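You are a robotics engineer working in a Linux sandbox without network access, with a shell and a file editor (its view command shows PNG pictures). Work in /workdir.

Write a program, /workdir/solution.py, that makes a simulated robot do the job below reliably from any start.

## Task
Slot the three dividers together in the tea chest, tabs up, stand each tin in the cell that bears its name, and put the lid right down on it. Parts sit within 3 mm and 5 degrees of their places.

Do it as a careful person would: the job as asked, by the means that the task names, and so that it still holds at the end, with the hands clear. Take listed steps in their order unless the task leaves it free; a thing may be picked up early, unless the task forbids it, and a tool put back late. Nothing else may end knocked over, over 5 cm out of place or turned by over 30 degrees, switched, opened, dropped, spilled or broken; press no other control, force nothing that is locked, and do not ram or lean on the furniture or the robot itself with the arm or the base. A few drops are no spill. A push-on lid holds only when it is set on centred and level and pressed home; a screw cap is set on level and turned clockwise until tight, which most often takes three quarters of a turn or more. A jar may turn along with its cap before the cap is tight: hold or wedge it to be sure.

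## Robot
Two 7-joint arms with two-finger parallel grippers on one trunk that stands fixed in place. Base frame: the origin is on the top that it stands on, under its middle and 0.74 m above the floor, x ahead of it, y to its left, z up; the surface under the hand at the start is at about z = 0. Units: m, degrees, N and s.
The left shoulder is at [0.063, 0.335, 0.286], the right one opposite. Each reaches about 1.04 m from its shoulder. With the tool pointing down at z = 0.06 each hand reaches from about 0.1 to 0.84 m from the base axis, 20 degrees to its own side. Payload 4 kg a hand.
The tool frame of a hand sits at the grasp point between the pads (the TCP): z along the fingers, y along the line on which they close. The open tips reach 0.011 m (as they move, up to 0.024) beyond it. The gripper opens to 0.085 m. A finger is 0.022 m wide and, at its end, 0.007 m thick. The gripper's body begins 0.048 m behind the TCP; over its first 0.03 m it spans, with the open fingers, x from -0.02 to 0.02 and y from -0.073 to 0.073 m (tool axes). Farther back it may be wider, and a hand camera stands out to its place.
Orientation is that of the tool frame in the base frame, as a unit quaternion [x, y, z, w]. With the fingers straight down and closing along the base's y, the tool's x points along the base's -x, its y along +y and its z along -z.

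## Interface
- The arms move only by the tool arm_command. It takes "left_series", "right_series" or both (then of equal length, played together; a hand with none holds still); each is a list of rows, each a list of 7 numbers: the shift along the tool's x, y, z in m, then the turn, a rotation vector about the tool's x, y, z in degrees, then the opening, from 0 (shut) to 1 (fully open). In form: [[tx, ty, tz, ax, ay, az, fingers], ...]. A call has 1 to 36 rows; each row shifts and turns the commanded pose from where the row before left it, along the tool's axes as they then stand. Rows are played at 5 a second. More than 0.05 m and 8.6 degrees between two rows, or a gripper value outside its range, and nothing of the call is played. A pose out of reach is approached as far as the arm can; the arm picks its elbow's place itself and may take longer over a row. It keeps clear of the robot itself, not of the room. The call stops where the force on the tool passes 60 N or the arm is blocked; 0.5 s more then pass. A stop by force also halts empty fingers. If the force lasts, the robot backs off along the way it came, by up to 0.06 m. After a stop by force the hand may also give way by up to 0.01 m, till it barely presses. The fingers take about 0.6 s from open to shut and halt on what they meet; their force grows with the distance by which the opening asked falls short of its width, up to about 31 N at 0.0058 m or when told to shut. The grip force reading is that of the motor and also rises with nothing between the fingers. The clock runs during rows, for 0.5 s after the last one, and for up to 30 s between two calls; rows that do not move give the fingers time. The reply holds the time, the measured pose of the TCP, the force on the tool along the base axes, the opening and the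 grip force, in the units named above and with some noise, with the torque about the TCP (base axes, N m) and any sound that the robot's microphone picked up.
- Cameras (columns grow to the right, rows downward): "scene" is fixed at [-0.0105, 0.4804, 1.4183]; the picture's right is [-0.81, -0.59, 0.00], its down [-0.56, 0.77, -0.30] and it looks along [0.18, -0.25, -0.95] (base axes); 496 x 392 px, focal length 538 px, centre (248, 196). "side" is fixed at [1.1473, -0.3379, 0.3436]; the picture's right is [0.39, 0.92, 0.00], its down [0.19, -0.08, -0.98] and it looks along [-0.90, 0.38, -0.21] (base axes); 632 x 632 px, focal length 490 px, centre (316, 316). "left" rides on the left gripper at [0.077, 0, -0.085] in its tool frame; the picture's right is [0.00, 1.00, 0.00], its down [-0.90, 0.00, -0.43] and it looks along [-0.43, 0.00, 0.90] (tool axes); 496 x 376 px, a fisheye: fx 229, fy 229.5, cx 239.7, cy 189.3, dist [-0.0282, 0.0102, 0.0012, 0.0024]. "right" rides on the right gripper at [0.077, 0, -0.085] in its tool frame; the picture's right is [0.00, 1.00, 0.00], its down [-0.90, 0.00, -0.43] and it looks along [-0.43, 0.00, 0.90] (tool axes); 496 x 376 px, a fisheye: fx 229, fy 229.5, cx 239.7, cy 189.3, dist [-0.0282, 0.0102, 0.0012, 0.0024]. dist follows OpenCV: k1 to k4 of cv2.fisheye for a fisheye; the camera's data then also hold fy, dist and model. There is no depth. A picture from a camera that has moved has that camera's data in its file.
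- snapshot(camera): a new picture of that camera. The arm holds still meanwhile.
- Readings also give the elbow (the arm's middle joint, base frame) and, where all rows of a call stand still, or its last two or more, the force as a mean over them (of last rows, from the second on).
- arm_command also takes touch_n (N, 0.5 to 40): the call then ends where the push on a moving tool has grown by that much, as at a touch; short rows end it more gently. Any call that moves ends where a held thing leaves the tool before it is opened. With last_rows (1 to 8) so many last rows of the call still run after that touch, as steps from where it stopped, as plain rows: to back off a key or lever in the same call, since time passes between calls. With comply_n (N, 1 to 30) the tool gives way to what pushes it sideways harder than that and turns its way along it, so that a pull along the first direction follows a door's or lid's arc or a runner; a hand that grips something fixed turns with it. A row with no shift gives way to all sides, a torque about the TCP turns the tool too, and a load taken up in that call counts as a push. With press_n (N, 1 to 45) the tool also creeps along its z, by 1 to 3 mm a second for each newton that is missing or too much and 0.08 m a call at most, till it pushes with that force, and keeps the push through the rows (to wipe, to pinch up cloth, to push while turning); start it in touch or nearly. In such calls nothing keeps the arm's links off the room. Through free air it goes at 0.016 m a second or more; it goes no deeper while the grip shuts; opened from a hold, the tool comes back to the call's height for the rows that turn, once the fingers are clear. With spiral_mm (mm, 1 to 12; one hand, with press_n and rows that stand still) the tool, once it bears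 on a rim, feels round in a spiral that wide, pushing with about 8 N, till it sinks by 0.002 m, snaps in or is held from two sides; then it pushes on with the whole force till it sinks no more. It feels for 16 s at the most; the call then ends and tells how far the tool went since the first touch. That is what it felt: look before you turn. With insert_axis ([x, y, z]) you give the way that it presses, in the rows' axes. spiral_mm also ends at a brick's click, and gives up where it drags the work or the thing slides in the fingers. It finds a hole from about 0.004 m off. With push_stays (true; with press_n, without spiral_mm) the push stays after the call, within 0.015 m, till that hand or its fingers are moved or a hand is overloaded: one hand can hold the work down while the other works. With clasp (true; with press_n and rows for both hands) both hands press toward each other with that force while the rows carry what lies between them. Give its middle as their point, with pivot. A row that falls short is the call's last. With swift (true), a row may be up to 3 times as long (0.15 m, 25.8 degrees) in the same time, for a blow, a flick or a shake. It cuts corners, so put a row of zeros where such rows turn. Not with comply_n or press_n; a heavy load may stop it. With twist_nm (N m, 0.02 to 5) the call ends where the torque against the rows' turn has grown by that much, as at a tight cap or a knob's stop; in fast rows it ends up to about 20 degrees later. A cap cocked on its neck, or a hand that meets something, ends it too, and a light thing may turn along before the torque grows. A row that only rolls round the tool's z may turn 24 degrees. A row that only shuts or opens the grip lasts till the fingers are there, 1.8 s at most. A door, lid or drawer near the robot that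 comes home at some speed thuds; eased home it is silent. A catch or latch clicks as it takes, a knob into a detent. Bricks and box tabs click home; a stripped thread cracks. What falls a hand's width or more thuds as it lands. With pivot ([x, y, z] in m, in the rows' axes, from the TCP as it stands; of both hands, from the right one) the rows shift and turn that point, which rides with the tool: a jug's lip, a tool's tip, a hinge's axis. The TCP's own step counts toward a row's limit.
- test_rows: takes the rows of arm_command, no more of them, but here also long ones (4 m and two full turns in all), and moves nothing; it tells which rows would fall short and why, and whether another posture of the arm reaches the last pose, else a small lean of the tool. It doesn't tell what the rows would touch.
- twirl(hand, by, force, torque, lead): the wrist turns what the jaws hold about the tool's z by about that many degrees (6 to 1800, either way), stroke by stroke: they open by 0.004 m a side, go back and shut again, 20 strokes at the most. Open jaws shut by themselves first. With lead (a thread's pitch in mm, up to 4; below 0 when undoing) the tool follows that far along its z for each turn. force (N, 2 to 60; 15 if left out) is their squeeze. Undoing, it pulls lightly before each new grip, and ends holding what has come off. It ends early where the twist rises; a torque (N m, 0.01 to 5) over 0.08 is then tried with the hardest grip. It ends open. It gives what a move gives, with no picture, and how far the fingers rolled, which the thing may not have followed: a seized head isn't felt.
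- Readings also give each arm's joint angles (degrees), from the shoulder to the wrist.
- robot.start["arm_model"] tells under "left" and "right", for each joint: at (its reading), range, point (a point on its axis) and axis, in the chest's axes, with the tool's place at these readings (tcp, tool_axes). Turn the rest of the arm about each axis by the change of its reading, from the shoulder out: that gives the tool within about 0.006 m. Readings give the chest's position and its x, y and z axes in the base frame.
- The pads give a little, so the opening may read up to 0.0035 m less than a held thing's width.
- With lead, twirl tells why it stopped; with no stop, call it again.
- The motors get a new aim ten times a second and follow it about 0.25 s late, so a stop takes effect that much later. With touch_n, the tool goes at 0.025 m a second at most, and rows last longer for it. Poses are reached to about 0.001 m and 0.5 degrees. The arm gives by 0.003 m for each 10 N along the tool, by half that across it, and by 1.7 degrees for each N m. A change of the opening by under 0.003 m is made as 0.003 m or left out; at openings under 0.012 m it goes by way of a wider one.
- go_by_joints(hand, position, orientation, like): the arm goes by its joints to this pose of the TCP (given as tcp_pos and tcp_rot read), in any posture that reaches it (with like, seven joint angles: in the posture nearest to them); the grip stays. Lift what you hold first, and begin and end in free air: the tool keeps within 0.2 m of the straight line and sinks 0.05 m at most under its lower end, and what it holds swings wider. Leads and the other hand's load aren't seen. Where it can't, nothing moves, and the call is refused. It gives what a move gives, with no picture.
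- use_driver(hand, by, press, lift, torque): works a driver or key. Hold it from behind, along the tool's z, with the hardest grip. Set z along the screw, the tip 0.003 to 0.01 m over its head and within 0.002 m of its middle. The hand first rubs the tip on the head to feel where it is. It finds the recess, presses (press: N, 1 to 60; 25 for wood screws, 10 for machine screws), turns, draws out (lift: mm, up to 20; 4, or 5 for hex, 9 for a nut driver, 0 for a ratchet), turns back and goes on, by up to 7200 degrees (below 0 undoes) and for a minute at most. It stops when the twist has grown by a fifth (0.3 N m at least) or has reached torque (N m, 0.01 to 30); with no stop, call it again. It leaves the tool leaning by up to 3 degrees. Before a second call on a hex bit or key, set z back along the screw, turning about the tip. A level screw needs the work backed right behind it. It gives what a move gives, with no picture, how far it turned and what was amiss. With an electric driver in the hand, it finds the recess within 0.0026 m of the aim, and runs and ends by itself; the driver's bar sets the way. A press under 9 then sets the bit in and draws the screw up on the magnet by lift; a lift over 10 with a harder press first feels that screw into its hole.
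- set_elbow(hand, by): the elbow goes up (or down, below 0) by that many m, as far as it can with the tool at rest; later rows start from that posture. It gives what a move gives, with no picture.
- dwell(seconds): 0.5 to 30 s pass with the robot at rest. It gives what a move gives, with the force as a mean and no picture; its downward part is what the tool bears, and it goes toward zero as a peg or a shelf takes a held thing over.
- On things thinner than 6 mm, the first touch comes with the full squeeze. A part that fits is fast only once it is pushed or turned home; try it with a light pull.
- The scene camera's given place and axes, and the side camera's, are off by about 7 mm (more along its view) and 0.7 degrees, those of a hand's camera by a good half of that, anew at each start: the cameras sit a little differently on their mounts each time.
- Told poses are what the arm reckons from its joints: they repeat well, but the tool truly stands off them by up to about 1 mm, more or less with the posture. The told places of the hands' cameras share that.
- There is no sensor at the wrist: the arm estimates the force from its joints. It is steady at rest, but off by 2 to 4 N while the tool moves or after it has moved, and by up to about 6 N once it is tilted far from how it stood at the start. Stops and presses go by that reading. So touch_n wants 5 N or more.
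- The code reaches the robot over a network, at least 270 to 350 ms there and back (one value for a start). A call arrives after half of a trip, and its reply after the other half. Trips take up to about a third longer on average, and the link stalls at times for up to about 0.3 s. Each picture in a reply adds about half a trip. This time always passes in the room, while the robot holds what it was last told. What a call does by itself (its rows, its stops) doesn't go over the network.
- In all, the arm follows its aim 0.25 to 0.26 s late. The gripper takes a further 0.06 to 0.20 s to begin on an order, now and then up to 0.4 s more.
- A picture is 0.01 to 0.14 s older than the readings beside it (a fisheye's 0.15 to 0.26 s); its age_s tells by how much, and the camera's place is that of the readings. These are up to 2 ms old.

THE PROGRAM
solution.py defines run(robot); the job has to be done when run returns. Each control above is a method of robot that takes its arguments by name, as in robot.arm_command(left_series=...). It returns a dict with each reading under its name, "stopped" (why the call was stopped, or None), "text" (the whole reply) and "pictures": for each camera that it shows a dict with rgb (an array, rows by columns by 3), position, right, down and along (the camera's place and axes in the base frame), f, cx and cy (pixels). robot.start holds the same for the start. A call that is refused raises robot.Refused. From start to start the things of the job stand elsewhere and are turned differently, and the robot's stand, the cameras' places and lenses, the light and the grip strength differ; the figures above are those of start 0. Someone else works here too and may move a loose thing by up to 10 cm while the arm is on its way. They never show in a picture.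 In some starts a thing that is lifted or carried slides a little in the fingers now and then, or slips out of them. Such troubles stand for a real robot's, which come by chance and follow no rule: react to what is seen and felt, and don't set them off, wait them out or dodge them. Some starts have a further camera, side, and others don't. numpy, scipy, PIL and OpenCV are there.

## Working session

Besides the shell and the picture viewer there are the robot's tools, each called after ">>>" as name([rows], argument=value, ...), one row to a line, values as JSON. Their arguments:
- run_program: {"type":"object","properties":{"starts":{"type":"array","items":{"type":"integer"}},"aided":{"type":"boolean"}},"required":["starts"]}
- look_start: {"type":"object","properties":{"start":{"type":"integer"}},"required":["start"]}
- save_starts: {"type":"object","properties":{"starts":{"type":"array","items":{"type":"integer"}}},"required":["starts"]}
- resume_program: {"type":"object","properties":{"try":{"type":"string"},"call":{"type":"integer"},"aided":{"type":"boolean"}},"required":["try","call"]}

Start 0 reads:
t: 0.0
left_tcp_pos: [0.5078, 0.3682, 0.2893]
left_tcp_rot: [0.0, 1.0, 0.0, 0.0]
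left_contact_force: [0.0, 0.0, 0.0]
left_ft_torque: [0.0, 0.0, 0.0]
left_width: 0.0852
left_gripper_force: 0.1
left_joint angles: [29.1, 25.3, 52.0, 86.1, -20.1, 78.4, -155.7]
left_elbow: [0.225, 0.247, 0.6639]
right_tcp_pos: [0.3764, 0.0043, 0.2885]
right_tcp_rot: [0.0, 1.0, 0.001, 0.0]
right_contact_force: [0.0, 0.0, 0.0]
right_ft_torque: [0.0, 0.0, 0.0]
right_width: 0.0852
right_gripper_force: 0.0
right_joint angles: [44.3, 21.8, -3.2, 82.7, 1.1, 75.4, 132.5]
right_elbow: [0.176, -0.2251, 0.6768]
chest position: [-0.0, 0.0001, 0.2859]
chest axes: [[1.0, -0.0004, 0.0], [0.0004, 1.0, 0.0], [0.0, 0.0, 1.0]]
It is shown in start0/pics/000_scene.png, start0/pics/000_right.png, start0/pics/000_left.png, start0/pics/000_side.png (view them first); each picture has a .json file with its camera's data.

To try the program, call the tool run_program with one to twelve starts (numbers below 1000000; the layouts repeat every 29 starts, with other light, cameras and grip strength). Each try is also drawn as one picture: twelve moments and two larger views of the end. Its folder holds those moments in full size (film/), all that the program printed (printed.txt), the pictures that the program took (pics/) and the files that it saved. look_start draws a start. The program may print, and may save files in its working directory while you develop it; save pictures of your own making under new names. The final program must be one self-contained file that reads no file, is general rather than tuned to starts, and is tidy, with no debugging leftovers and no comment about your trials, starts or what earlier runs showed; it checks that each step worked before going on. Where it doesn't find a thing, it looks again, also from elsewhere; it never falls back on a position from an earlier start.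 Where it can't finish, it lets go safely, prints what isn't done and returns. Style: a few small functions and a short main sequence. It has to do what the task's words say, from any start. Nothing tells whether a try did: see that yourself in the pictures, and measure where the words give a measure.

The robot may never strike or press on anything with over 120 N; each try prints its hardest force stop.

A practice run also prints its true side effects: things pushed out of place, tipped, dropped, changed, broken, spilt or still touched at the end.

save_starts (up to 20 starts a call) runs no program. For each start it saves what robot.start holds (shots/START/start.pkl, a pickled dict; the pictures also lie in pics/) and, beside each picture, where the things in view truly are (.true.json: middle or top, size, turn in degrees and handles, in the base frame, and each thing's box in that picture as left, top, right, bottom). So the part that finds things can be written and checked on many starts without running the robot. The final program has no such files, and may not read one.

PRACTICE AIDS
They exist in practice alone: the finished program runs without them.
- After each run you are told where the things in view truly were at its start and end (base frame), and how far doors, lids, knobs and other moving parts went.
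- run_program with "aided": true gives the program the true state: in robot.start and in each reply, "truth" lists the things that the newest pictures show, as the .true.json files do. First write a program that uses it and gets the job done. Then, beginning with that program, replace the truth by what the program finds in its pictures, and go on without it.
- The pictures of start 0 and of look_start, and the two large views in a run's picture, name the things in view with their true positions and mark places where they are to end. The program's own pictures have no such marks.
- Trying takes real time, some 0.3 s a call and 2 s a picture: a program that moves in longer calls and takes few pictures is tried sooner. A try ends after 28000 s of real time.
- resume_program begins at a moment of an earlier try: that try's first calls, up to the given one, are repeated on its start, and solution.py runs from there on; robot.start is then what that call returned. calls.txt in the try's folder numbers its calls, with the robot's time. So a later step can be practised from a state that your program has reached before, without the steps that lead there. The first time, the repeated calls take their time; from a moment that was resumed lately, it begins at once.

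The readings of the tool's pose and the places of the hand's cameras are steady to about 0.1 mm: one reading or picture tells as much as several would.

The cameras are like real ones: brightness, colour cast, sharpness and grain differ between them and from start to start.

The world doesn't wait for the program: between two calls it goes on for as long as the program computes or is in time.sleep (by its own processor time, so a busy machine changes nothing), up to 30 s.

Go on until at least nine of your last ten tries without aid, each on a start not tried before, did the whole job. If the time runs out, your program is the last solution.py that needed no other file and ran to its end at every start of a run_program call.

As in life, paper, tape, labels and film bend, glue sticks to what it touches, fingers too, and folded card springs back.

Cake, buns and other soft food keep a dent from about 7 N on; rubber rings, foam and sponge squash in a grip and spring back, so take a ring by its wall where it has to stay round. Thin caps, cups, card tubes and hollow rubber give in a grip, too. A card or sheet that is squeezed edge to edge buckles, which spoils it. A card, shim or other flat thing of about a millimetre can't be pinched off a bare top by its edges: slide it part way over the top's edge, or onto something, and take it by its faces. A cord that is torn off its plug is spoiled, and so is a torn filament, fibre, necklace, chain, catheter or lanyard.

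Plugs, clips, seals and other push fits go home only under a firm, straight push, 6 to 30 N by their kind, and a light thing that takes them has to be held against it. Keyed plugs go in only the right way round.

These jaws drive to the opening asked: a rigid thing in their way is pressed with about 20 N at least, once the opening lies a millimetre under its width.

```bash
cd /workdir; ls -laR . | head -50; cat start0/pics/*.json; nproc; free -g; python3 -c "import cv2,scipy,numpy;print(cv2.__version__,scipy.__version__,numpy.__version__)"; pip list 2>/dev/null
```

```text
.:
total 16
drwxr-xr-x  4 agent agent 4096 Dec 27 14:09 .
drwxr-xr-x 22 root  root  4096 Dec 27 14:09 ..
drwxr-xr-x  2 agent agent 4096 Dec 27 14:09 pics
drwxr-xr-x  3 agent agent 4096 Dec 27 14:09 start0

./pics:
total 8
drwxr-xr-x 2 agent agent 4096 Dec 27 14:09 .
drwxr-xr-x 4 agent agent 4096 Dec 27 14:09 ..

./start0:
total 12
drwxr-xr-x 3 agent agent 4096 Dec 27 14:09 .
drwxr-xr-x 4 agent agent 4096 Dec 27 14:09 ..
drwxr-xr-x 2 agent agent 4096 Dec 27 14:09 pics

./start0/pics:
total 1244
drwxr-xr-x 2 agent agent   4096 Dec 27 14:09 .
drwxr-xr-x 3 agent agent   4096 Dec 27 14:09 ..
-rw-r--r-- 1 agent agent    269 Jan  1  1970 000_left.json
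-rw-r--r-- 1 agent agent 276550 Jan  1  1970 000_left.png
-rw-r--r-- 1 agent agent    269 Jan  1  1970 000_right.json
-rw-r--r-- 1 agent agent 252889 Jan  1  1970 000_right.png
-rw-r--r-- 1 agent agent    200 Jan  1  1970 000_scene.json
-rw-r--r-- 1 agent agent 260749 Jan  1  1970 000_scene.png
-rw-r--r-- 1 agent agent    197 Jan  1  1970 000_side.json
-rw-r--r-- 1 agent agent 452795 Jan  1  1970 000_side.png
{"position": [0.432, 0.3679, 0.3733], "right": [0.001, 1.0, 0.0021], "down": [0.9032, -0.0018, 0.4291], "along": [0.4291, 0.0014, -0.9032], "f": 229.0, "cx": 239.7, "cy": 189.3, "fy": 229.5, "dist": [-0.0282, 0.0102, 0.0012, 0.0024], "model": "fisheye", "age_s": 0.219}{"position": [0.2996, 0.003, 0.3726], "right": [0.0013, 1.0, 0.003], "down": [0.9032, -0.0024, 0.4293], "along": [0.4293, 0.0022, -0.9032], "f": 229.0, "cx": 239.7, "cy": 189.3, "fy": 229.5, "dist": [-0.0282, 0.0102, 0.0012, 0.0024], "model": "fisheye", "age_s": 0.168}{"position": [-0.0105, 0.4804, 1.4183], "right": [-0.8054, -0.5927, 0.0], "down": [-0.5644, 0.7671, -0.3049], "along": [0.1807, -0.2456, -0.9524], "f": 538.5, "cx": 248.0, "cy": 196.0, "age_s": 0.048}{"position": [1.1473, -0.3379, 0.3436], "right": [0.3865, 0.9223, 0.0], "down": [0.1933, -0.081, -0.9778], "along": [-0.9018, 0.3779, -0.2096], "f": 489.8, "cx": 316.0, "cy": 316.0, "age_s": 0.037}2
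               total        used        free      shared  buff/cache   available
Mem:               3           0           3           0           0           3
Swap:              0           0           0
4.12.0 1.16.1 2.3.5
```

View /workdir/start0/pics/000_scene.png

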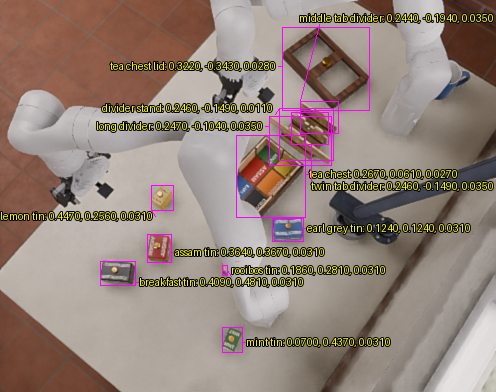

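View /workdir/start0/pics/000_right.png

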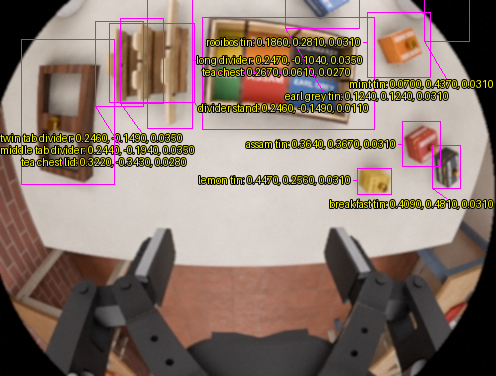

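View /workdir/start0/pics/000_left.png

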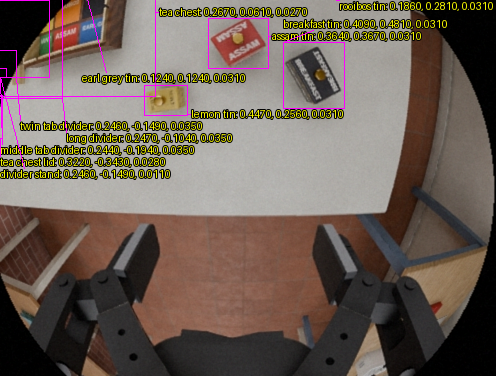

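View /workdir/start0/pics/000_side.png

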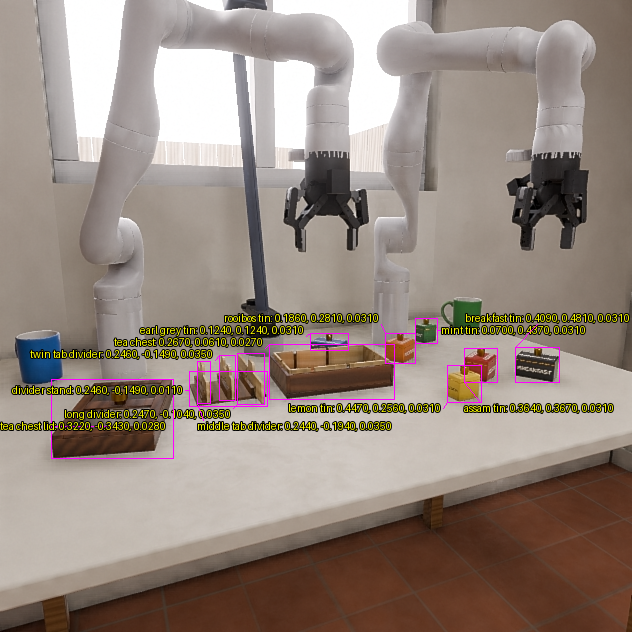

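>>> save_starts(starts=[0,1,2,3,4,5,6,7,8,9,10,11,12,13,14,15,16,17,18,19])

```text
shots/0: start.pkl, pics/000_scene.true.json, pics/000_right.true.json, pics/000_left.true.json, pics/000_side.true.json
shots/1: start.pkl, pics/000_scene.true.json, pics/000_right.true.json, pics/000_left.true.json, pics/000_side.true.json
shots/2: start.pkl, pics/000_scene.true.json, pics/000_right.true.json, pics/000_left.true.json, pics/000_side.true.json
shots/3: start.pkl, pics/000_scene.true.json, pics/000_right.true.json, pics/000_left.true.json, pics/000_side.true.json
shots/4: start.pkl, pics/000_scene.true.json, pics/000_right.true.json, pics/000_left.true.json, pics/000_side.true.json
shots/5: start.pkl, pics/000_scene.true.json, pics/000_right.true.json, pics/000_left.true.json, pics/000_side.true.json
shots/6: start.pkl, pics/000_scene.true.json, pics/000_right.true.json, pics/000_left.true.json, pics/000_side.true.json
shots/7: start.pkl, pics/000_scene.true.json, pics/000_right.true.json, pics/000_left.true.json, pics/000_side.true.json
shots/8: start.pkl, pics/000_scene.true.json, pics/000_right.true.json, pics/000_left.true.json, pics/000_side.true.json
shots/9: start.pkl, pics/000_scene.true.json, pics/000_right.true.json, pics/000_left.true.json, pics/000_side.true.json
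shots/10: start.pkl, pics/000_scene.true.json, pics/000_right.true.json, pics/000_left.true.json, pics/000_side.true.json
shots/11: start.pkl, pics/000_scene.true.json, pics/000_right.true.json, pics/000_left.true.json, pics/000_side.true.json
shots/12: start.pkl, pics/000_scene.true.json, pics/000_right.true.json, pics/000_left.true.json, pics/000_side.true.json
shots/13: start.pkl, pics/000_scene.true.json, pics/000_right.true.json, pics/000_left.true.json, pics/000_side.true.json
shots/14: start.pkl, pics/000_scene.true.json, pics/000_right.true.json, pics/000_left.true.json, pics/000_side.true.json
shots/15: start.pkl, pics/000_scene.true.json, pics/000_right.true.json, pics/000_left.true.json, pics/000_side.true.json
shots/16: start.pkl, pics/000_scene.true.json, pics/000_right.true.json, pics/000_left.true.json, pics/000_side.true.json
shots/17: start.pkl, pics/000_scene.true.json, pics/000_right.true.json, pics/000_left.true.json, pics/000_side.true.json
shots/18: start.pkl, pics/000_scene.true.json, pics/000_right.true.json, pics/000_left.true.json, pics/000_side.true.json
shots/19: start.pkl, pics/000_scene.true.json, pics/000_right.true.json, pics/000_left.true.json, pics/000_side.true.json
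```

>>> look_start(start=1)

```text
t: 0.0
left_tcp_pos: [0.5139, 0.1768, 0.2619]
left_tcp_rot: [0.0, 1.0, 0.0, 0.0]
left_contact_force: [0.0, 0.0, 0.0]
left_ft_torque: [0.0, 0.0, 0.0]
left_width: 0.0852
left_gripper_force: 0.0
left_joint angles: [-10.3, 33.3, -49.1, 81.1, 25.3, 76.9, 140.1]
left_elbow: [0.282, 0.3778, 0.6401]
right_tcp_pos: [0.4318, -0.1586, 0.2692]
right_tcp_rot: [0.0, 1.0, -0.001, 0.001]
right_contact_force: [0.0, 0.0, 0.0]
right_ft_torque: [0.0, 0.0, 0.0]
right_width: 0.0852
right_gripper_force: 0.1
right_joint angles: [-4.7, 20.6, -40.4, 93.9, 14.1, 70.7, 141.4]
right_elbow: [0.2029, -0.3491, 0.681]
chest position: [-0.0, 0.0001, 0.2859]
chest axes: [[1.0, 0.0, 0.0], [0.0, 1.0, 0.0], [0.0, 0.0, 1.0]]
pictures: runs/002_start1/pics/000_scene.png, runs/002_start1/pics/000_right.png, runs/002_start1/pics/000_left.png, runs/002_start1/pics/000_side.png
```

```bash
cd /workdir; ls shots/0 shots/0/pics; python3 -c "
import json,pickle
d=json.load(open('shots/0/pics/000_side.true.json'))
print(json.dumps(d,indent=0)[:100])
for t in (d if isinstance(d,list) else d.items()): print(t)
s=pickle.load(open('shots/0/start.pkl','rb'))
for k,v in s.items():
    if k!='pictures': print(k,':',v)
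for k,v in s['pictures'].items(): print(k,{a:(b if a!='rgb' else b.shape) for a,b in v.items()})
"
```

```text
shots/0:
pics
start.pkl

shots/0/pics:
000_left.json
000_left.png
000_left.true.json
000_right.json
000_right.png
000_right.true.json
000_scene.json
000_scene.png
000_scene.true.json
000_side.json
000_side.png
000_side.true.json
{
"time_s": 0.0,
"things": [
{
"name": "tea chest",
"centre": [
0.267,
0.061,
0.027
],
"size": [
0.2
('time_s', 0.0)
('things', [{'name': 'tea chest', 'centre': [0.267, 0.061, 0.027], 'size': [0.222, 0.139, 0.054], 'yaw': 86.0, 'tilt': 0, 'foot_top_z': [0.0, 0.054], 'box': [269, 344, 394, 399]}, {'name': 'mint tin', 'centre': [0.07, 0.437, 0.031], 'size': [0.034, 0.05, 0.062], 'yaw': -166.0, 'tilt': 0, 'foot_top_z': [0.0, 0.062], 'box': [415, 318, 437, 343]}, {'name': 'assam tin', 'centre': [0.364, 0.367, 0.031], 'size': [0.062, 0.05, 0.062], 'yaw': 121.0, 'tilt': 0, 'foot_top_z': [0.0, 0.062], 'box': [464, 348, 497, 382]}, {'name': 'earl grey tin', 'centre': [0.124, 0.124, 0.031], 'size': [0.076, 0.05, 0.062], 'yaw': -140.0, 'tilt': 0, 'foot_top_z': [0.0, 0.062], 'box': [310, 333, 348, 350]}, {'name': 'lemon tin', 'centre': [0.447, 0.256, 0.031], 'size': [0.034, 0.05, 0.062], 'yaw': -176.0, 'tilt': 0, 'foot_top_z': [0.0, 0.062], 'box': [447, 365, 481, 402]}, {'name': 'rooibos tin', 'centre': [0.186, 0.281, 0.031], 'size': [0.062, 0.05, 0.062], 'yaw': -58.0, 'tilt': 0, 'foot_top_z': [0.0, 0.062], 'box': [385, 333, 415, 363]}, {'name': 'breakfast tin', 'centre': [0.409, 0.481, 0.031], 'size': [0.076, 0.05, 0.062], 'yaw': -148.0, 'tilt': 0, 'foot_top_z': [0.0, 0.062], 'box': [515, 347, 559, 382]}, {'name': 'twin tab divider', 'centre': [0.246, -0.149, 0.035], 'size': [0.124, 0.005, 0.058], 'yaw': 178.0, 'tilt': 0, 'foot_top_z': [0.006, 0.064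], 'box': [219, 355, 235, 400]}, {'name': 'long divider', 'centre': [0.247, -0.104, 0.035], 'size': [0.207, 0.005, 0.058], 'yaw': 178.0, 'tilt': 0, 'foot_top_z': [0.006, 0.064], 'box': [237, 353, 264, 404]}, {'name': 'middle tab divider', 'centre': [0.244, -0.194, 0.035], 'size': [0.124, 0.005, 0.058], 'yaw': 178.0, 'tilt': 0, 'foot_top_z': [0.006, 0.064], 'box': [197, 361, 210, 403]}, {'name': 'tea chest lid', 'centre': [0.322, -0.343, 0.028], 'size': [0.222, 0.139, 0.056], 'yaw': 166.0, 'tilt': 0, 'foot_top_z': [0.0, 0.056], 'box': [51, 379, 173, 458]}, {'name': 'divider stand', 'centre': [0.246, -0.149, 0.011], 'size': [0.13, 0.11, 0.022], 'yaw': 88.0, 'tilt': 0, 'foot_top_z': [0.0, 0.022], 'box': [189, 371, 267, 406]}])
stopped : None
text : t: 0.0
left_tcp_pos: [0.5078, 0.3682, 0.2893]
left_tcp_rot: [0.0, 1.0, 0.0, 0.0]
left_contact_force: [0.0, 0.0, 0.0]
left_ft_torque: [0.0, 0.0, 0.0]
left_width: 0.0852
left_gripper_force: 0.1
left_joint angles: [29.1, 25.3, 52.0, 86.1, -20.1, 78.4, -155.7]
left_elbow: [0.225, 0.247, 0.6639]
right_tcp_pos: [0.3764, 0.0043, 0.2885]
right_tcp_rot: [0.0, 1.0, 0.001, 0.0]
right_contact_force: [0.0, 0.0, 0.0]
right_ft_torque: [0.0, 0.0, 0.0]
right_width: 0.0852
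right_gripper_force: 0.0
right_joint angles: [44.3, 21.8, -3.2, 82.7, 1.1, 75.4, 132.5]
right_elbow: [0.176, -0.2251, 0.6768]
chest position: [-0.0, 0.0001, 0.2859]
chest axes: [[1.0, -0.0004, 0.0], [0.0004, 1.0, 0.0], [0.0, 0.0, 1.0]]
t : 0.0
left_tcp_pos : [0.5078, 0.3682, 0.2893]
left_tcp_rot : [0.0, 1.0, 0.0, 0.0]
left_contact_force : [0.0, 0.0, 0.0]
left_ft_torque : [0.0, 0.0, 0.0]
left_width : 0.0852
left_gripper_force : 0.1
left_joint angles : [29.1, 25.3, 52.0, 86.1, -20.1, 78.4, -155.7]
left_elbow : [0.225, 0.247, 0.6639]
right_tcp_pos : [0.3764, 0.0043, 0.2885]
right_tcp_rot : [0.0, 1.0, 0.001, 0.0]
right_contact_force : [0.0, 0.0, 0.0]
right_ft_torque : [0.0, 0.0, 0.0]
right_width : 0.0852
right_gripper_force : 0.0
right_joint angles : [44.3, 21.8, -3.2, 82.7, 1.1, 75.4, 132.5]
right_elbow : [0.176, -0.2251, 0.6768]
chest position : [-0.0, 0.0001, 0.2859]
chest axes : [[1.0, -0.0004, 0.0], [0.0004, 1.0, 0.0], [0.0, 0.0, 1.0]]
arm_model : {'left': {'at': [29.07, 25.3, 52.02, 86.1, -20.07, 78.39, -155.67], 'range': [[-175.0, 175.0], [-126.0, 126.0], [-175.0, 175.0], [2.0, 145.0], [-175.0, 175.0], [-117.0, 117.0], [-175.0, 175.0]], 'point': [[0.06, 0.33, -0.1283], [0.0626, 0.3347, 0.0], [0.1443, 0.2966, 0.1902], [0.2249, 0.2473, 0.3783], [0.4131, 0.3257, 0.3343], [0.5077, 0.3683, 0.313], [0.5078, 0.3683, 0.1456]], 'axis': [[0.0, 0.0, -1.0], [0.4859, 0.874, 0.0], [0.3735, -0.2076, 0.9041], [-0.3239, 0.8841, 0.3369], [0.8927, 0.4035, -0.2008], [-0.4118, 0.9113, 0.0007], [0.0001, 0.0008, -1.0]], 'slides': [False, False, False, False, False, False, False], 'tcp': [0.5078, 0.3684, 0.0035], 'tool_axes': [[-1.0, 0.0003, -0.0001], [0.0003, 1.0, 0.0008], [0.0001, 0.0008, -1.0]]}, 'right': {'at': [44.26, 21.84, -3.16, 82.7, 1.14, 75.41, 132.51], 'range': [[-175.0, 175.0],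 [-126.0, 126.0], [-175.0, 175.0], [2.0, 145.0], [-175.0, 175.0], [-117.0, 117.0], [-175.0, 175.0]], 'point': [[0.06, -0.33, -0.1283], [0.0638, -0.3338, 0.0], [0.1243, -0.2838, 0.1953], [0.1756, -0.2248, 0.3907], [0.3073, -0.0717, 0.3386], [0.3765, 0.004, 0.3121], [0.3764, 0.0044, 0.1447]], 'axis': [[0.0, 0.0, 1.0], [-0.6979, 0.7162, 0.0], [-0.2665, -0.2597, -0.9282], [-0.7334, 0.6795, 0.0205], [-0.6542, -0.7137, 0.2505], [-0.737, 0.6759, 0.0012], [-0.0001, -0.0019, 1.0]], 'slides': [False, False, False, False, False, False, False], 'tcp': [0.3764, 0.0047, 0.0026], 'tool_axes': [[-1.0, 0.0004, -0.0001], [0.0004, 1.0, 0.0019], [0.0001, 0.0019, -1.0]]}}
scene {'position': array([-0.0105,  0.4804,  1.4183]), 'right': array([-0.8054, -0.5927,  0.    ]), 'down': array([-0.5644,  0.7671, -0.3049]), 'along': array([ 0.1807, -0.2456, -0.9524]), 'f': 538.5, 'cx': 248.0, 'cy': 196.0, 'age_s': 0.048, 'rgb': (392, 496, 3)}
right {'position': array([0.2996, 0.003 , 0.3726]), 'right': array([0.0013, 1.    , 0.003 ]), 'down': array([ 0.9032, -0.0024,  0.4293]), 'along': array([ 0.4293,  0.0022, -0.9032]), 'f': 229.0, 'cx': 239.7, 'cy': 189.3, 'fy': 229.5, 'dist': array([-0.0282,  0.0102,  0.0012,  0.0024]), 'model': 'fisheye', 'age_s': 0.168, 'rgb': (376, 496, 3)}
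left {'position': array([0.432 , 0.3679, 0.3733]), 'right': array([0.001 , 1.    , 0.0021]), 'down': array([ 0.9032, -0.0018,  0.4291]), 'along': array([ 0.4291,  0.0014, -0.9032]), 'f': 229.0, 'cx': 239.7, 'cy': 189.3, 'fy': 229.5, 'dist': array([-0.0282,  0.0102,  0.0012,  0.0024]), 'model': 'fisheye', 'age_s': 0.219, 'rgb': (376, 496, 3)}
side {'position': array([ 1.1473, -0.3379,  0.3436]), 'right': array([0.3865, 0.9223, 0.    ]), 'down': array([ 0.1933, -0.081 , -0.9778]), 'along': array([-0.9018,  0.3779, -0.2096]), 'f': 489.8, 'cx': 316.0, 'cy': 316.0, 'age_s': 0.037, 'rgb': (632, 632, 3)}
```

>>> save_starts(starts=[20,21,22,23,24,25,26,27,28])

```text
shots/20: start.pkl, pics/000_scene.true.json, pics/000_right.true.json, pics/000_left.true.json, pics/000_side.true.json
shots/21: start.pkl, pics/000_scene.true.json, pics/000_right.true.json, pics/000_left.true.json, pics/000_side.true.json
shots/22: start.pkl, pics/000_scene.true.json, pics/000_right.true.json, pics/000_left.true.json, pics/000_side.true.json
shots/23: start.pkl, pics/000_scene.true.json, pics/000_right.true.json, pics/000_left.true.json, pics/000_side.true.json
shots/24: start.pkl, pics/000_scene.true.json, pics/000_right.true.json, pics/000_left.true.json, pics/000_side.true.json
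shots/25: start.pkl, pics/000_scene.true.json, pics/000_right.true.json, pics/000_left.true.json, pics/000_side.true.json
shots/26: start.pkl, pics/000_scene.true.json, pics/000_right.true.json, pics/000_left.true.json, pics/000_side.true.json
shots/27: start.pkl, pics/000_scene.true.json, pics/000_right.true.json, pics/000_left.true.json, pics/000_side.true.json
shots/28: start.pkl, pics/000_scene.true.json, pics/000_right.true.json, pics/000_left.true.json, pics/000_side.true.json
```

View /workdir/runs/002_start1/pics/000_right.png

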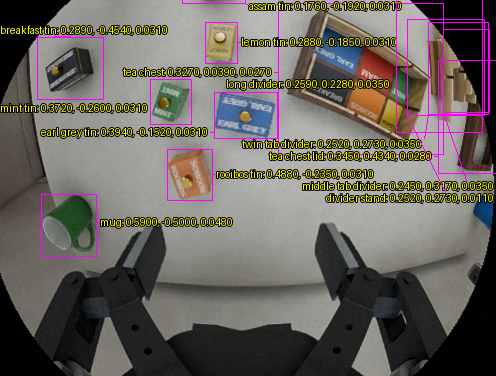

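View /workdir/runs/002_start1/pics/000_scene.png

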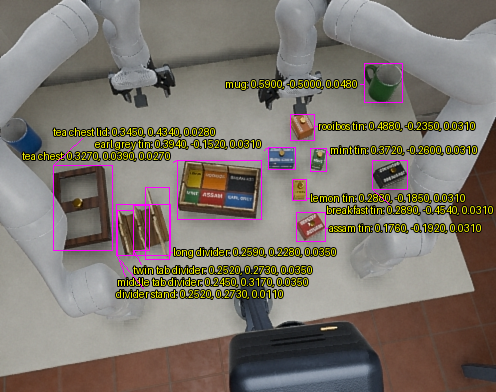

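```bash
cd /workdir; mkdir -p dev; cat > dev/tab.py <<'E'
import json,glob,pickle
def truth(s):
    T={}
    for f in glob.glob(f'/workdir/shots/{s}/pics/*.true.json'):
        for t in json.load(open(f))['things']:
            T.setdefault(t['name'],t)
    return T
if __name__=='__main__':
  for s in range(29):
    T=truth(s)
    st=pickle.load(open(f'/workdir/shots/{s}/start.pkl','rb'))
    print('==',s, st['left_tcp_pos'],st['right_tcp_pos'],list(st['pictures']), st['chest position'], st['pictures']['scene']['position'])
    for n in sorted(T):
        t=T[n]; print('   ',n.ljust(20),t['centre'],t['size'],t['yaw'],t['tilt'], {k:v for k,v in t.items() if k not in('name','centre','size','yaw','tilt','box','foot_top_z')} or '')
E
python3 dev/tab.py | head -230
```

```text
== 0 [0.5078, 0.3682, 0.2893] [0.3764, 0.0043, 0.2885] ['scene', 'right', 'left', 'side'] [-0.0, 0.0001, 0.2859] [-0.0105  0.4804  1.4183]
    assam tin            [0.364, 0.367, 0.031] [0.062, 0.05, 0.062] 121.0 0 
    breakfast tin        [0.409, 0.481, 0.031] [0.076, 0.05, 0.062] -148.0 0 
    divider stand        [0.246, -0.149, 0.011] [0.13, 0.11, 0.022] 88.0 0 
    earl grey tin        [0.124, 0.124, 0.031] [0.076, 0.05, 0.062] -140.0 0 
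    lemon tin            [0.447, 0.256, 0.031] [0.034, 0.05, 0.062] -176.0 0 
    long divider         [0.247, -0.104, 0.035] [0.207, 0.005, 0.058] 178.0 0 
    middle tab divider   [0.244, -0.194, 0.035] [0.124, 0.005, 0.058] 178.0 0 
    mint tin             [0.07, 0.437, 0.031] [0.034, 0.05, 0.062] -166.0 0 
    rooibos tin          [0.186, 0.281, 0.031] [0.062, 0.05, 0.062] -58.0 0 
    tea chest            [0.267, 0.061, 0.027] [0.222, 0.139, 0.054] 86.0 0 
    tea chest lid        [0.322, -0.343, 0.028] [0.222, 0.139, 0.056] 166.0 0 
    twin tab divider     [0.246, -0.149, 0.035] [0.124, 0.005, 0.058] 178.0 0 
== 1 [0.5139, 0.1768, 0.2619] [0.4318, -0.1586, 0.2692] ['scene', 'right', 'left', 'side'] [-0.0, 0.0001, 0.2859] [-0.0945  0.0303  1.1574]
    assam tin            [0.176, -0.192, 0.031] [0.062, 0.05, 0.062] -71.0 0 
    breakfast tin        [0.289, -0.454, 0.031] [0.076, 0.05, 0.062] 103.0 0 
    divider stand        [0.252, 0.273, 0.011] [0.13, 0.11, 0.022] -81.0 0 
    earl grey tin        [0.394, -0.152, 0.031] [0.076, 0.05, 0.062] -101.0 0 
    lemon tin            [0.288, -0.185, 0.031] [0.034, 0.05, 0.062] 82.0 0 
    long divider         [0.259, 0.228, 0.035] [0.207, 0.005, 0.058] 9.0 0 
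    middle tab divider   [0.245, 0.317, 0.035] [0.124, 0.005, 0.058] 9.0 0 
    mint tin             [0.372, -0.26, 0.031] [0.034, 0.05, 0.062] -113.0 0 
    mug                  [0.59, -0.5, 0.048] [0.116, 0.078, 0.095] 40.0 0 {'handles': [[0.631, -0.466, 0.056]]}
    rooibos tin          [0.488, -0.235, 0.031] [0.062, 0.05, 0.062] -166.0 0 
    tea chest            [0.327, 0.039, 0.027] [0.222, 0.139, 0.054] -106.0 0 
    tea chest lid        [0.345, 0.434, 0.028] [0.222, 0.139, 0.056] -178.0 0 
    twin tab divider     [0.252, 0.273, 0.035] [0.124, 0.005, 0.058] 9.0 0 
== 2 [0.3925, 0.2394, 0.3252] [0.4983, -0.2162, 0.283] ['scene', 'right', 'left', 'side'] [-0.0, 0.0001, 0.2858] [-0.0146  0.0178  1.1475]
    assam tin            [0.424, 0.278, 0.031] [0.062, 0.05, 0.062] -58.0 0 
    breakfast tin        [0.265, 0.329, 0.031] [0.076, 0.05, 0.062] 92.0 0 
    divider stand        [0.246, -0.214, 0.011] [0.13, 0.11, 0.022] 84.0 0 
    earl grey tin        [0.027, 0.111, 0.031] [0.076, 0.05, 0.062] 96.0 0 
    lemon tin            [0.366, 0.192, 0.031] [0.034, 0.05, 0.062] 115.0 0 
    long divider         [0.251, -0.17, 0.035] [0.207, 0.005, 0.058] 174.0 0 
    middle tab divider   [0.242, -0.259, 0.035] [0.124, 0.005, 0.058] 174.0 0 
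    mint tin             [0.169, 0.451, 0.031] [0.034, 0.05, 0.062] 41.0 0 
    rooibos tin          [0.271, 0.217, 0.031] [0.062, 0.05, 0.062] 13.0 0 
    tea chest            [0.263, -0.024, 0.027] [0.222, 0.139, 0.054] -171.0 0 
    tea chest lid        [0.328, -0.44, 0.028] [0.222, 0.139, 0.056] -133.0 0 
    twin tab divider     [0.246, -0.214, 0.035] [0.124, 0.005, 0.058] 174.0 0 
== 3 [0.459, 0.0309, 0.2483] [0.4452, -0.4414, 0.2506] ['scene', 'right', 'left', 'side'] [-0.0002, 0.0001, 0.2858] [ 0.3777 -0.0805  1.1644]
    assam tin            [0.282, -0.266, 0.031] [0.062, 0.05, 0.062] 178.0 0 
    breakfast tin        [0.247, -0.415, 0.031] [0.076, 0.05, 0.062] 45.0 0 
    divider stand        [0.296, 0.148, 0.011] [0.13, 0.11, 0.022] -89.0 0 
    earl grey tin        [0.46, -0.227, 0.031] [0.076, 0.05, 0.062] -60.0 0 
    lemon tin            [0.191, -0.249, 0.031] [0.034, 0.05, 0.062] -34.0 0 
    long divider         [0.297, 0.103, 0.035] [0.207, 0.005, 0.058] 1.0 0 
    middle tab divider   [0.296, 0.193, 0.035] [0.124, 0.005, 0.058] 1.0 0 
    mint tin             [0.468, -0.45, 0.031] [0.034, 0.05, 0.062] 123.0 0 
    mug                  [0.59, -0.6, 0.048] [0.116, 0.078, 0.095] 40.0 0 {'handles': [[0.631, -0.566, 0.056]]}
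    rooibos tin          [0.553, -0.292, 0.031] [0.062, 0.05, 0.062] -66.0 0 
    tea chest            [0.288, -0.065, 0.027] [0.222, 0.139, 0.054] -80.0 0 
    tea chest lid        [0.295, 0.385, 0.028] [0.222, 0.139, 0.056] 62.0 0 
    twin tab divider     [0.296, 0.148, 0.035] [0.124, 0.005, 0.058] 1.0 0 
== 4 [0.4503, 0.3048, 0.293] [0.4433, -0.123, 0.2864] ['scene', 'right', 'left', 'side'] [-0.0001, -0.0001, 0.2858] [0.0216 0.0774 1.198 ]
    assam tin            [0.384, 0.321, 0.031] [0.062, 0.05, 0.062] 73.0 0 
    breakfast tin        [0.456, 0.451, 0.031] [0.076, 0.05, 0.062] -5.0 0 
    divider stand        [0.219, -0.228, 0.011] [0.13, 0.11, 0.022] 101.0 0 
    earl grey tin        [0.225, 0.176, 0.031] [0.076, 0.05, 0.062] 47.0 0 
    lemon tin            [0.527, 0.13, 0.031] [0.034, 0.05, 0.062] -110.0 0 
    long divider         [0.21, -0.184, 0.035] [0.207, 0.005, 0.058] -169.0 0 
    middle tab divider   [0.227, -0.272, 0.035] [0.124, 0.005, 0.058] -169.0 0 
    mint tin             [0.281, 0.279, 0.031] [0.034, 0.05, 0.062] 141.0 0 
    rooibos tin          [0.335, 0.185, 0.031] [0.062, 0.05, 0.062] 122.0 0 
    tea chest            [0.314, -0.006, 0.027] [0.222, 0.139, 0.054] -82.0 0 
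    tea chest lid        [0.296, -0.45, 0.028] [0.222, 0.139, 0.056] 47.0 0 
    twin tab divider     [0.219, -0.228, 0.035] [0.124, 0.005, 0.058] -169.0 0 
== 5 [0.4282, 0.1669, 0.3168] [0.4276, -0.1707, 0.3455] ['scene', 'right', 'left', 'side'] [0.0001, -0.0, 0.2859] [ 0.0171 -0.0767  1.1357]
    assam tin            [0.475, 0.244, 0.031] [0.062, 0.05, 0.062] -17.0 0 
    breakfast tin        [0.468, 0.457, 0.031] [0.076, 0.05, 0.062] -100.0 0 
    divider stand        [0.312, -0.227, 0.011] [0.13, 0.11, 0.022] 81.0 0 
    earl grey tin        [0.157, 0.098, 0.031] [0.076, 0.05, 0.062] -81.0 0 
    lemon tin            [0.485, 0.039, 0.031] [0.034, 0.05, 0.062] -44.0 0 
    long divider         [0.319, -0.182, 0.035] [0.207, 0.005, 0.058] 171.0 0 
    middle tab divider   [0.305, -0.271, 0.035] [0.124, 0.005, 0.058] 171.0 0 
    mint tin             [0.348, 0.27, 0.031] [0.034, 0.05, 0.062] 119.0 0 
    rooibos tin          [0.366, 0.184, 0.031] [0.062, 0.05, 0.062] 89.0 0 
    tea chest            [0.308, -0.011, 0.027] [0.222, 0.139, 0.054] 86.0 0 
    tea chest lid        [0.38, -0.387, 0.028] [0.222, 0.139, 0.056] 0.0 0 
    twin tab divider     [0.312, -0.227, 0.035] [0.124, 0.005, 0.058] 171.0 0 
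== 6 [0.4592, 0.2913, 0.3204] [0.4953, -0.2249, 0.2488] ['scene', 'right', 'left', 'side'] [-0.0001, -0.0, 0.2858] [-0.0413  0.0462  1.1989]
    assam tin            [0.518, 0.2, 0.031] [0.062, 0.05, 0.062] -123.0 0 
    breakfast tin        [0.454, 0.471, 0.031] [0.076, 0.05, 0.062] -53.0 0 
    divider stand        [0.228, -0.224, 0.011] [0.13, 0.11, 0.022] 88.0 0 
    earl grey tin        [0.131, 0.207, 0.031] [0.076, 0.05, 0.062] 33.0 0 
    lemon tin            [0.32, 0.174, 0.031] [0.034, 0.05, 0.062] 16.0 0 
    long divider         [0.229, -0.179, 0.035] [0.207, 0.005, 0.058] 178.0 0 
    middle tab divider   [0.226, -0.269, 0.035] [0.124, 0.005, 0.058] 178.0 0 
    mint tin             [0.328, 0.415, 0.031] [0.034, 0.05, 0.062] -179.0 0 
    rooibos tin          [0.296, 0.319, 0.031] [0.062, 0.05, 0.062] 102.0 0 
    tea chest            [0.334, -0.017, 0.027] [0.222, 0.139, 0.054] 89.0 0 
    tea chest lid        [0.318, -0.455, 0.028] [0.222, 0.139, 0.056] 131.0 0 
    twin tab divider     [0.228, -0.224, 0.035] [0.124, 0.005, 0.058] 178.0 0 
== 7 [0.5011, 0.3105, 0.2902] [0.4511, -0.0883, 0.2705] ['scene', 'right', 'left', 'side'] [0.0002, -0.0001, 0.2856] [ 0.2791 -0.1128  1.1775]
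    assam tin            [0.413, 0.365, 0.031] [0.062, 0.05, 0.062] 44.0 0 
    breakfast tin        [0.539, 0.346, 0.031] [0.076, 0.05, 0.062] 171.0 0 
    divider stand        [0.269, -0.169, 0.011] [0.13, 0.11, 0.022] 82.0 0 
    earl grey tin        [0.169, 0.249, 0.031] [0.076, 0.05, 0.062] -17.0 0 
    lemon tin            [0.428, 0.24, 0.031] [0.034, 0.05, 0.062] 72.0 0 
    long divider         [0.275, -0.124, 0.035] [0.207, 0.005, 0.058] 172.0 0 
    middle tab divider   [0.262, -0.214, 0.035] [0.124, 0.005, 0.058] 172.0 0 
    mint tin             [0.157, 0.484, 0.031] [0.034, 0.05, 0.062] 133.0 0 
    rooibos tin          [0.271, 0.353, 0.031] [0.062, 0.05, 0.062] 96.0 0 
    tea chest            [0.276, 0.025, 0.027] [0.222, 0.139, 0.054] -20.0 0 
    tea chest lid        [0.347, -0.388, 0.028] [0.222, 0.139, 0.056] 137.0 0 
    twin tab divider     [0.269, -0.169, 0.035] [0.124, 0.005, 0.058] 172.0 0 
== 8 [0.4597, 0.2901, 0.2521] [0.4447, -0.1182, 0.273] ['scene', 'right', 'left', 'side'] [0.0001, -0.0, 0.2859] [0.1231 0.0151 1.2269]
    assam tin            [0.476, 0.312, 0.031] [0.062, 0.05, 0.062] 90.0 0 
    breakfast tin        [0.282, 0.492, 0.031] [0.076, 0.05, 0.062] 3.0 0 
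    divider stand        [0.367, -0.277, 0.011] [0.13, 0.11, 0.022] 89.0 0 
    earl grey tin        [0.124, 0.15, 0.031] [0.076, 0.05, 0.062] 158.0 0 
    lemon tin            [0.338, 0.183, 0.031] [0.034, 0.05, 0.062] 53.0 0 
    long divider         [0.368, -0.232, 0.035] [0.207, 0.005, 0.058] 179.0 0 
    middle tab divider   [0.367, -0.322, 0.035] [0.124, 0.005, 0.058] 179.0 0 
    mint tin             [0.177, 0.328, 0.031] [0.034, 0.05, 0.062] -57.0 0 
    rooibos tin          [0.296, 0.306, 0.031] [0.062, 0.05, 0.062] -122.0 0 
    tea chest            [0.316, -0.029, 0.027] [0.222, 0.139, 0.054] 145.0 0 
    tea chest lid        [0.277, -0.505, 0.028] [0.222, 0.139, 0.056] -149.0 0 
    twin tab divider     [0.367, -0.277, 0.035] [0.124, 0.005, 0.058] 179.0 0 
== 9 [0.455, 0.0655, 0.2477] [0.4081, -0.36, 0.3389] ['scene', 'right', 'left', 'side'] [-0.0, 0.0001, 0.2857] [ 0.0361 -0.264   1.0661]
    assam tin            [0.296, -0.363, 0.031] [0.062, 0.05, 0.062] -81.0 0 
    breakfast tin        [0.198, -0.371, 0.031] [0.076, 0.05, 0.062] -70.0 0 
    divider stand        [0.385, 0.159, 0.011] [0.13, 0.11, 0.022] -113.0 0 
    earl grey tin        [0.498, -0.238, 0.031] [0.076, 0.05, 0.062] -174.0 0 
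    lemon tin            [0.329, -0.218, 0.031] [0.034, 0.05, 0.062] 117.0 0 
    long divider         [0.367, 0.117, 0.035] [0.207, 0.005, 0.058] -23.0 0 
    middle tab divider   [0.402, 0.2, 0.035] [0.124, 0.005, 0.058] -23.0 0 
    mint tin             [0.416, -0.432, 0.031] [0.034, 0.05, 0.062] -97.0 0 
    mug                  [0.59, -0.6, 0.048] [0.116, 0.078, 0.095] 40.0 0 {'handles': [[0.631, -0.566, 0.056]]}
    rooibos tin          [0.431, -0.357, 0.031] [0.062, 0.05, 0.062] -79.0 0 
    tea chest            [0.27, -0.057, 0.027] [0.222, 0.139, 0.054] -151.0 0 
    tea chest lid        [0.249, 0.356, 0.028] [0.222, 0.139, 0.056] 12.0 0 
    twin tab divider     [0.385, 0.159, 0.035] [0.124, 0.005, 0.058] -23.0 0 
== 10 [0.4451, 0.1145, 0.2582] [0.485, -0.2449, 0.3301] ['scene', 'right', 'left', 'side'] [-0.0001, -0.0, 0.2858] [ 0.0413 -0.3573  1.1501]
    assam tin            [0.499, 0.094, 0.031] [0.062, 0.05, 0.062] -72.0 0 
    breakfast tin        [0.329, 0.347, 0.031] [0.076, 0.05, 0.062] 77.0 0 
    divider stand        [0.282, -0.307, 0.011] [0.13, 0.11, 0.022] 80.0 0 
    earl grey tin        [0.265, 0.148, 0.031] [0.076, 0.05, 0.062] 172.0 0 
    lemon tin            [0.373, 0.055, 0.031] [0.034, 0.05, 0.062] 48.0 0 
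    long divider         [0.29, -0.263, 0.035] [0.207, 0.005, 0.058] 170.0 0 
    middle tab divider   [0.275, -0.352, 0.035] [0.124, 0.005, 0.058] 170.0 0 
    mint tin             [0.161, 0.392, 0.031] [0.034, 0.05, 0.062] 67.0 0 
    rooibos tin          [0.177, 0.254, 0.031] [0.062, 0.05, 0.062] -156.0 0 
    tea chest            [0.207, -0.029, 0.027] [0.222, 0.139, 0.054] -179.0 0 
    tea chest lid        [0.244, -0.522, 0.028] [0.222, 0.139, 0.056] -33.0 0 
    twin tab divider     [0.282, -0.307, 0.035] [0.124, 0.005, 0.058] 170.0 0 
== 11 [0.4059, 0.2145, 0.2752] [0.4876, -0.2406, 0.28] ['scene', 'right', 'left', 'side'] [0.0, 0.0001, 0.2856] [ 0.3339 -0.0635  1.1822]
    assam tin            [0.288, 0.189, 0.031] [0.062, 0.05, 0.062] -178.0 0 
    breakfast tin        [0.515, 0.276, 0.031] [0.076, 0.05, 0.062] -139.0 0 
    divider stand        [0.248, -0.228, 0.011] [0.13, 0.11, 0.022] 73.0 0 
    earl grey tin        [0.186, 0.105, 0.031] [0.076, 0.05, 0.062] 4.0 0 
    lemon tin            [0.371, 0.19, 0.031] [0.034, 0.05, 0.062] 98.0 0 
    long divider         [0.261, -0.185, 0.035] [0.207, 0.005, 0.058] 163.0 0 
    middle tab divider   [0.235, -0.272, 0.035] [0.124, 0.005, 0.058] 163.0 0 
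    mint tin             [0.335, 0.295, 0.031] [0.034, 0.05, 0.062] 171.0 0 
    rooibos tin          [0.045, 0.193, 0.031] [0.062, 0.05, 0.062] -161.0 0 
    tea chest            [0.349, 0.006, 0.027] [0.222, 0.139, 0.054] 77.0 0 
    tea chest lid        [0.27, -0.455, 0.028] [0.222, 0.139, 0.056] -50.0 0 
    twin tab divider     [0.248, -0.228, 0.035] [0.124, 0.005, 0.058] 163.0 0 
== 12 [0.4632, 0.2839, 0.2896] [0.3693, -0.0714, 0.3537] ['scene', 'right', 'left', 'side'] [-0.0001, -0.0, 0.2858] [0.0053 0.1629 1.1569]
    assam tin            [0.495, 0.265, 0.031] [0.062, 0.05, 0.062] 134.0 0 
    breakfast tin        [0.363, 0.506, 0.031] [0.076, 0.05, 0.062] 163.0 0 
    divider stand        [0.202, -0.191, 0.011] [0.13, 0.11, 0.022] 100.0 0 
    earl grey tin        [0.078, 0.104, 0.031] [0.076, 0.05, 0.062] 148.0 0 
    lemon tin            [0.268, 0.236, 0.031] [0.034, 0.05, 0.062] -51.0 0 
    long divider         [0.194, -0.147, 0.035] [0.207, 0.005, 0.058] -170.0 0 
    middle tab divider   [0.209, -0.236, 0.035] [0.124, 0.005, 0.058] -170.0 0 
    mint tin             [0.203, 0.401, 0.031] [0.034, 0.05, 0.062] 118.0 0 
    rooibos tin          [0.125, 0.227, 0.031] [0.062, 0.05, 0.062] 112.0 0 
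    tea chest            [0.291, 0.033, 0.027] [0.222, 0.139, 0.054] 107.0 0 
    tea chest lid        [0.316, -0.398, 0.028] [0.222, 0.139, 0.056] 167.0 0 
    twin tab divider     [0.202, -0.191, 0.035] [0.124, 0.005, 0.058] -170.0 0 
== 13 [0.4094, 0.2108, 0.3259] [0.437, -0.1418, 0.2782] ['scene', 'right', 'left', 'side'] [-0.0, -0.0, 0.286] [ 0.0234 -0.0626  1.1946]
    assam tin            [0.476, 0.279, 0.031] [0.062, 0.05, 0.062] 175.0 0 
    breakfast tin        [0.461, 0.435, 0.031] [0.076, 0.05, 0.062] -66.0 0 
    divider stand        [0.4, -0.235, 0.011] [0.13, 0.11, 0.022] 93.0 0 
    earl grey tin        [0.349, 0.149, 0.031] [0.076, 0.05, 0.062] 97.0 0 
    lemon tin            [0.498, 0.179, 0.031] [0.034, 0.05, 0.062] 80.0 0 
    long divider         [0.398, -0.19, 0.035] [0.207, 0.005, 0.058] -177.0 0 
    middle tab divider   [0.402, -0.28, 0.035] [0.124, 0.005, 0.058] -177.0 0 
    mint tin             [0.219, 0.281, 0.031] [0.034, 0.05, 0.062] -31.0 0 
    rooibos tin          [0.175, 0.164, 0.031] [0.062, 0.05, 0.062] 79.0 0 
    tea chest            [0.373, -0.006, 0.027] [0.222, 0.139, 0.054] 7.0 0 
    tea chest lid        [0.366, -0.506, 0.028] [0.222, 0.139, 0.056] -127.0 0 
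    twin tab divider     [0.4, -0.235, 0.035] [0.124, 0.005, 0.058] -177.0 0 
== 14 [0.4093, 0.2098, 0.2747] [0.4438, -0.1206, 0.2793] ['scene', 'right', 'left', 'side'] [-0.0, 0.0001, 0.2858] [ 0.0137 -0.0815  1.1102]
    assam tin            [0.456, 0.194, 0.031] [0.062, 0.05, 0.062] 43.0 0 
    breakfast tin        [0.418, 0.431, 0.031] [0.076, 0.05, 0.062] -32.0 0 
    divider stand        [0.433, -0.214, 0.011] [0.13, 0.11, 0.022] 97.0 0 
    earl grey tin        [0.16, 0.108, 0.031] [0.076, 0.05, 0.062] -175.0 0 
    lemon tin            [0.291, 0.174, 0.031] [0.034, 0.05, 0.062] 100.0 0 
    long divider         [0.427, -0.169, 0.035] [0.207, 0.005, 0.058] -173.0 0 
    middle tab divider   [0.439, -0.258, 0.035] [0.124, 0.005, 0.058] -173.0 0 
    mint tin             [0.136, 0.39, 0.031] [0.034, 0.05, 0.062] 81.0 0 
    rooibos tin          [0.181, 0.292, 0.031] [0.062, 0.05, 0.062] -1.0 0 
    tea chest            [0.341, -0.004, 0.027] [0.222, 0.139, 0.054] 168.0 0 
    tea chest lid        [0.414, -0.397, 0.028] [0.222, 0.139, 0.056] 165.0 0 
    twin tab divider     [0.433, -0.214, 0.035] [0.124, 0.005, 0.058] -173.0 0 
== 15 [0.4082, 0.2104, 0.3455] [0.5359, -0.089, 0.2625] ['scene', 'right', 'left', 'side'] [-0.0, -0.0001, 0.2858] [0.0119 0.0647 1.174 ]
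    assam tin            [0.39, 0.314, 0.031] [0.062, 0.05, 0.062] -172.0 0 
    breakfast tin        [0.452, 0.467, 0.031] [0.076, 0.05, 0.062] 6.0 0 
    divider stand        [0.259, -0.205, 0.011] [0.13, 0.11, 0.022] 91.0 0 
    earl grey tin        [0.213, 0.227, 0.031] [0.076, 0.05, 0.062] 4.0 0 
    lemon tin            [0.515, 0.095, 0.031] [0.034, 0.05, 0.062] -112.0 0 
    long divider         [0.258, -0.16, 0.035] [0.207, 0.005, 0.058] -179.0 0 
    middle tab divider   [0.26, -0.25, 0.035] [0.124, 0.005, 0.058] -179.0 0 
    mint tin             [0.308, 0.409, 0.031] [0.034, 0.05, 0.062] 102.0 0 
    rooibos tin          [0.198, 0.338, 0.031] [0.062, 0.05, 0.062] 158.0 0 
    tea chest            [0.283, 0.018, 0.027] [0.222, 0.139, 0.054] -18.0 0 
    tea chest lid        [0.255, -0.417, 0.028] [0.222, 0.139, 0.056] 82.0 0 
    twin tab divider     [0.259, -0.205, 0.035] [0.124, 0.005, 0.058] -179.0 0 
== 16 [0.4479, 0.308, 0.3231] [0.4539, -0.0709, 0.2625] ['scene', 'right', 'left', 'side'] [0.0001, 0.0002, 0.2856] [0.0583 0.0116 1.1826]
    assam tin            [0.143, -0.202, 0.031] [0.062, 0.05, 0.062] -112.0 0 
    breakfast tin        [0.366, -0.325, 0.031] [0.076, 0.05, 0.062] -140.0 0 
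    divider stand        [0.381, 0.383, 0.011] [0.13, 0.11, 0.022] -84.0 0 
    earl grey tin        [0.499, 0.04, 0.031] [0.076, 0.05, 0.062] -25.0 0 
    lemon tin            [0.295, -0.039, 0.031] [0.034, 0.05, 0.062] 11.0 0 
    long divider         [0.386, 0.338, 0.035] [0.207, 0.005, 0.058] 6.0 0 
    middle tab divider   [0.376, 0.427, 0.035] [0.124, 0.005, 0.058] 6.0 0 
    mint tin             [0.533, -0.213, 0.031] [0.034, 0.05, 0.062] -89.0 0 
    mug                  [0.59, -0.4, 0.048] [0.116, 0.078, 0.095] 40.0 0 {'handles': [[0.631, -0.366, 0.056]]}
    rooibos tin          [0.399, -0.135, 0.031] [0.062, 0.05, 0.062] -108.0 0 
    tea chest            [0.299, 0.15, 0.027] [0.222, 0.139, 0.054] -2.0 0 
    tea chest lid        [0.322, 0.55, 0.028] [0.222, 0.139, 0.056] -2.0 0 
    twin tab divider     [0.381, 0.383, 0.035] [0.124, 0.005, 0.058] 6.0 0 
== 17 [0.5069, 0.1952, 0.2688] [0.426, -0.1735, 0.2579] ['scene', 'right', 'left', 'side'] [0.0001, 0.0001, 0.2856] [ 0.1987 -0.0031  1.2297]
    assam tin            [0.329, 0.264, 0.031] [0.062, 0.05, 0.062] -174.0 0 
    breakfast tin        [0.52, 0.409, 0.031] [0.076, 0.05, 0.062] -14.0 0 
    divider stand        [0.248, -0.253, 0.011] [0.13, 0.11, 0.022] 62.0 0 
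    earl grey tin        [0.174, 0.17, 0.031] [0.076, 0.05, 0.062] -82.0 0 
```

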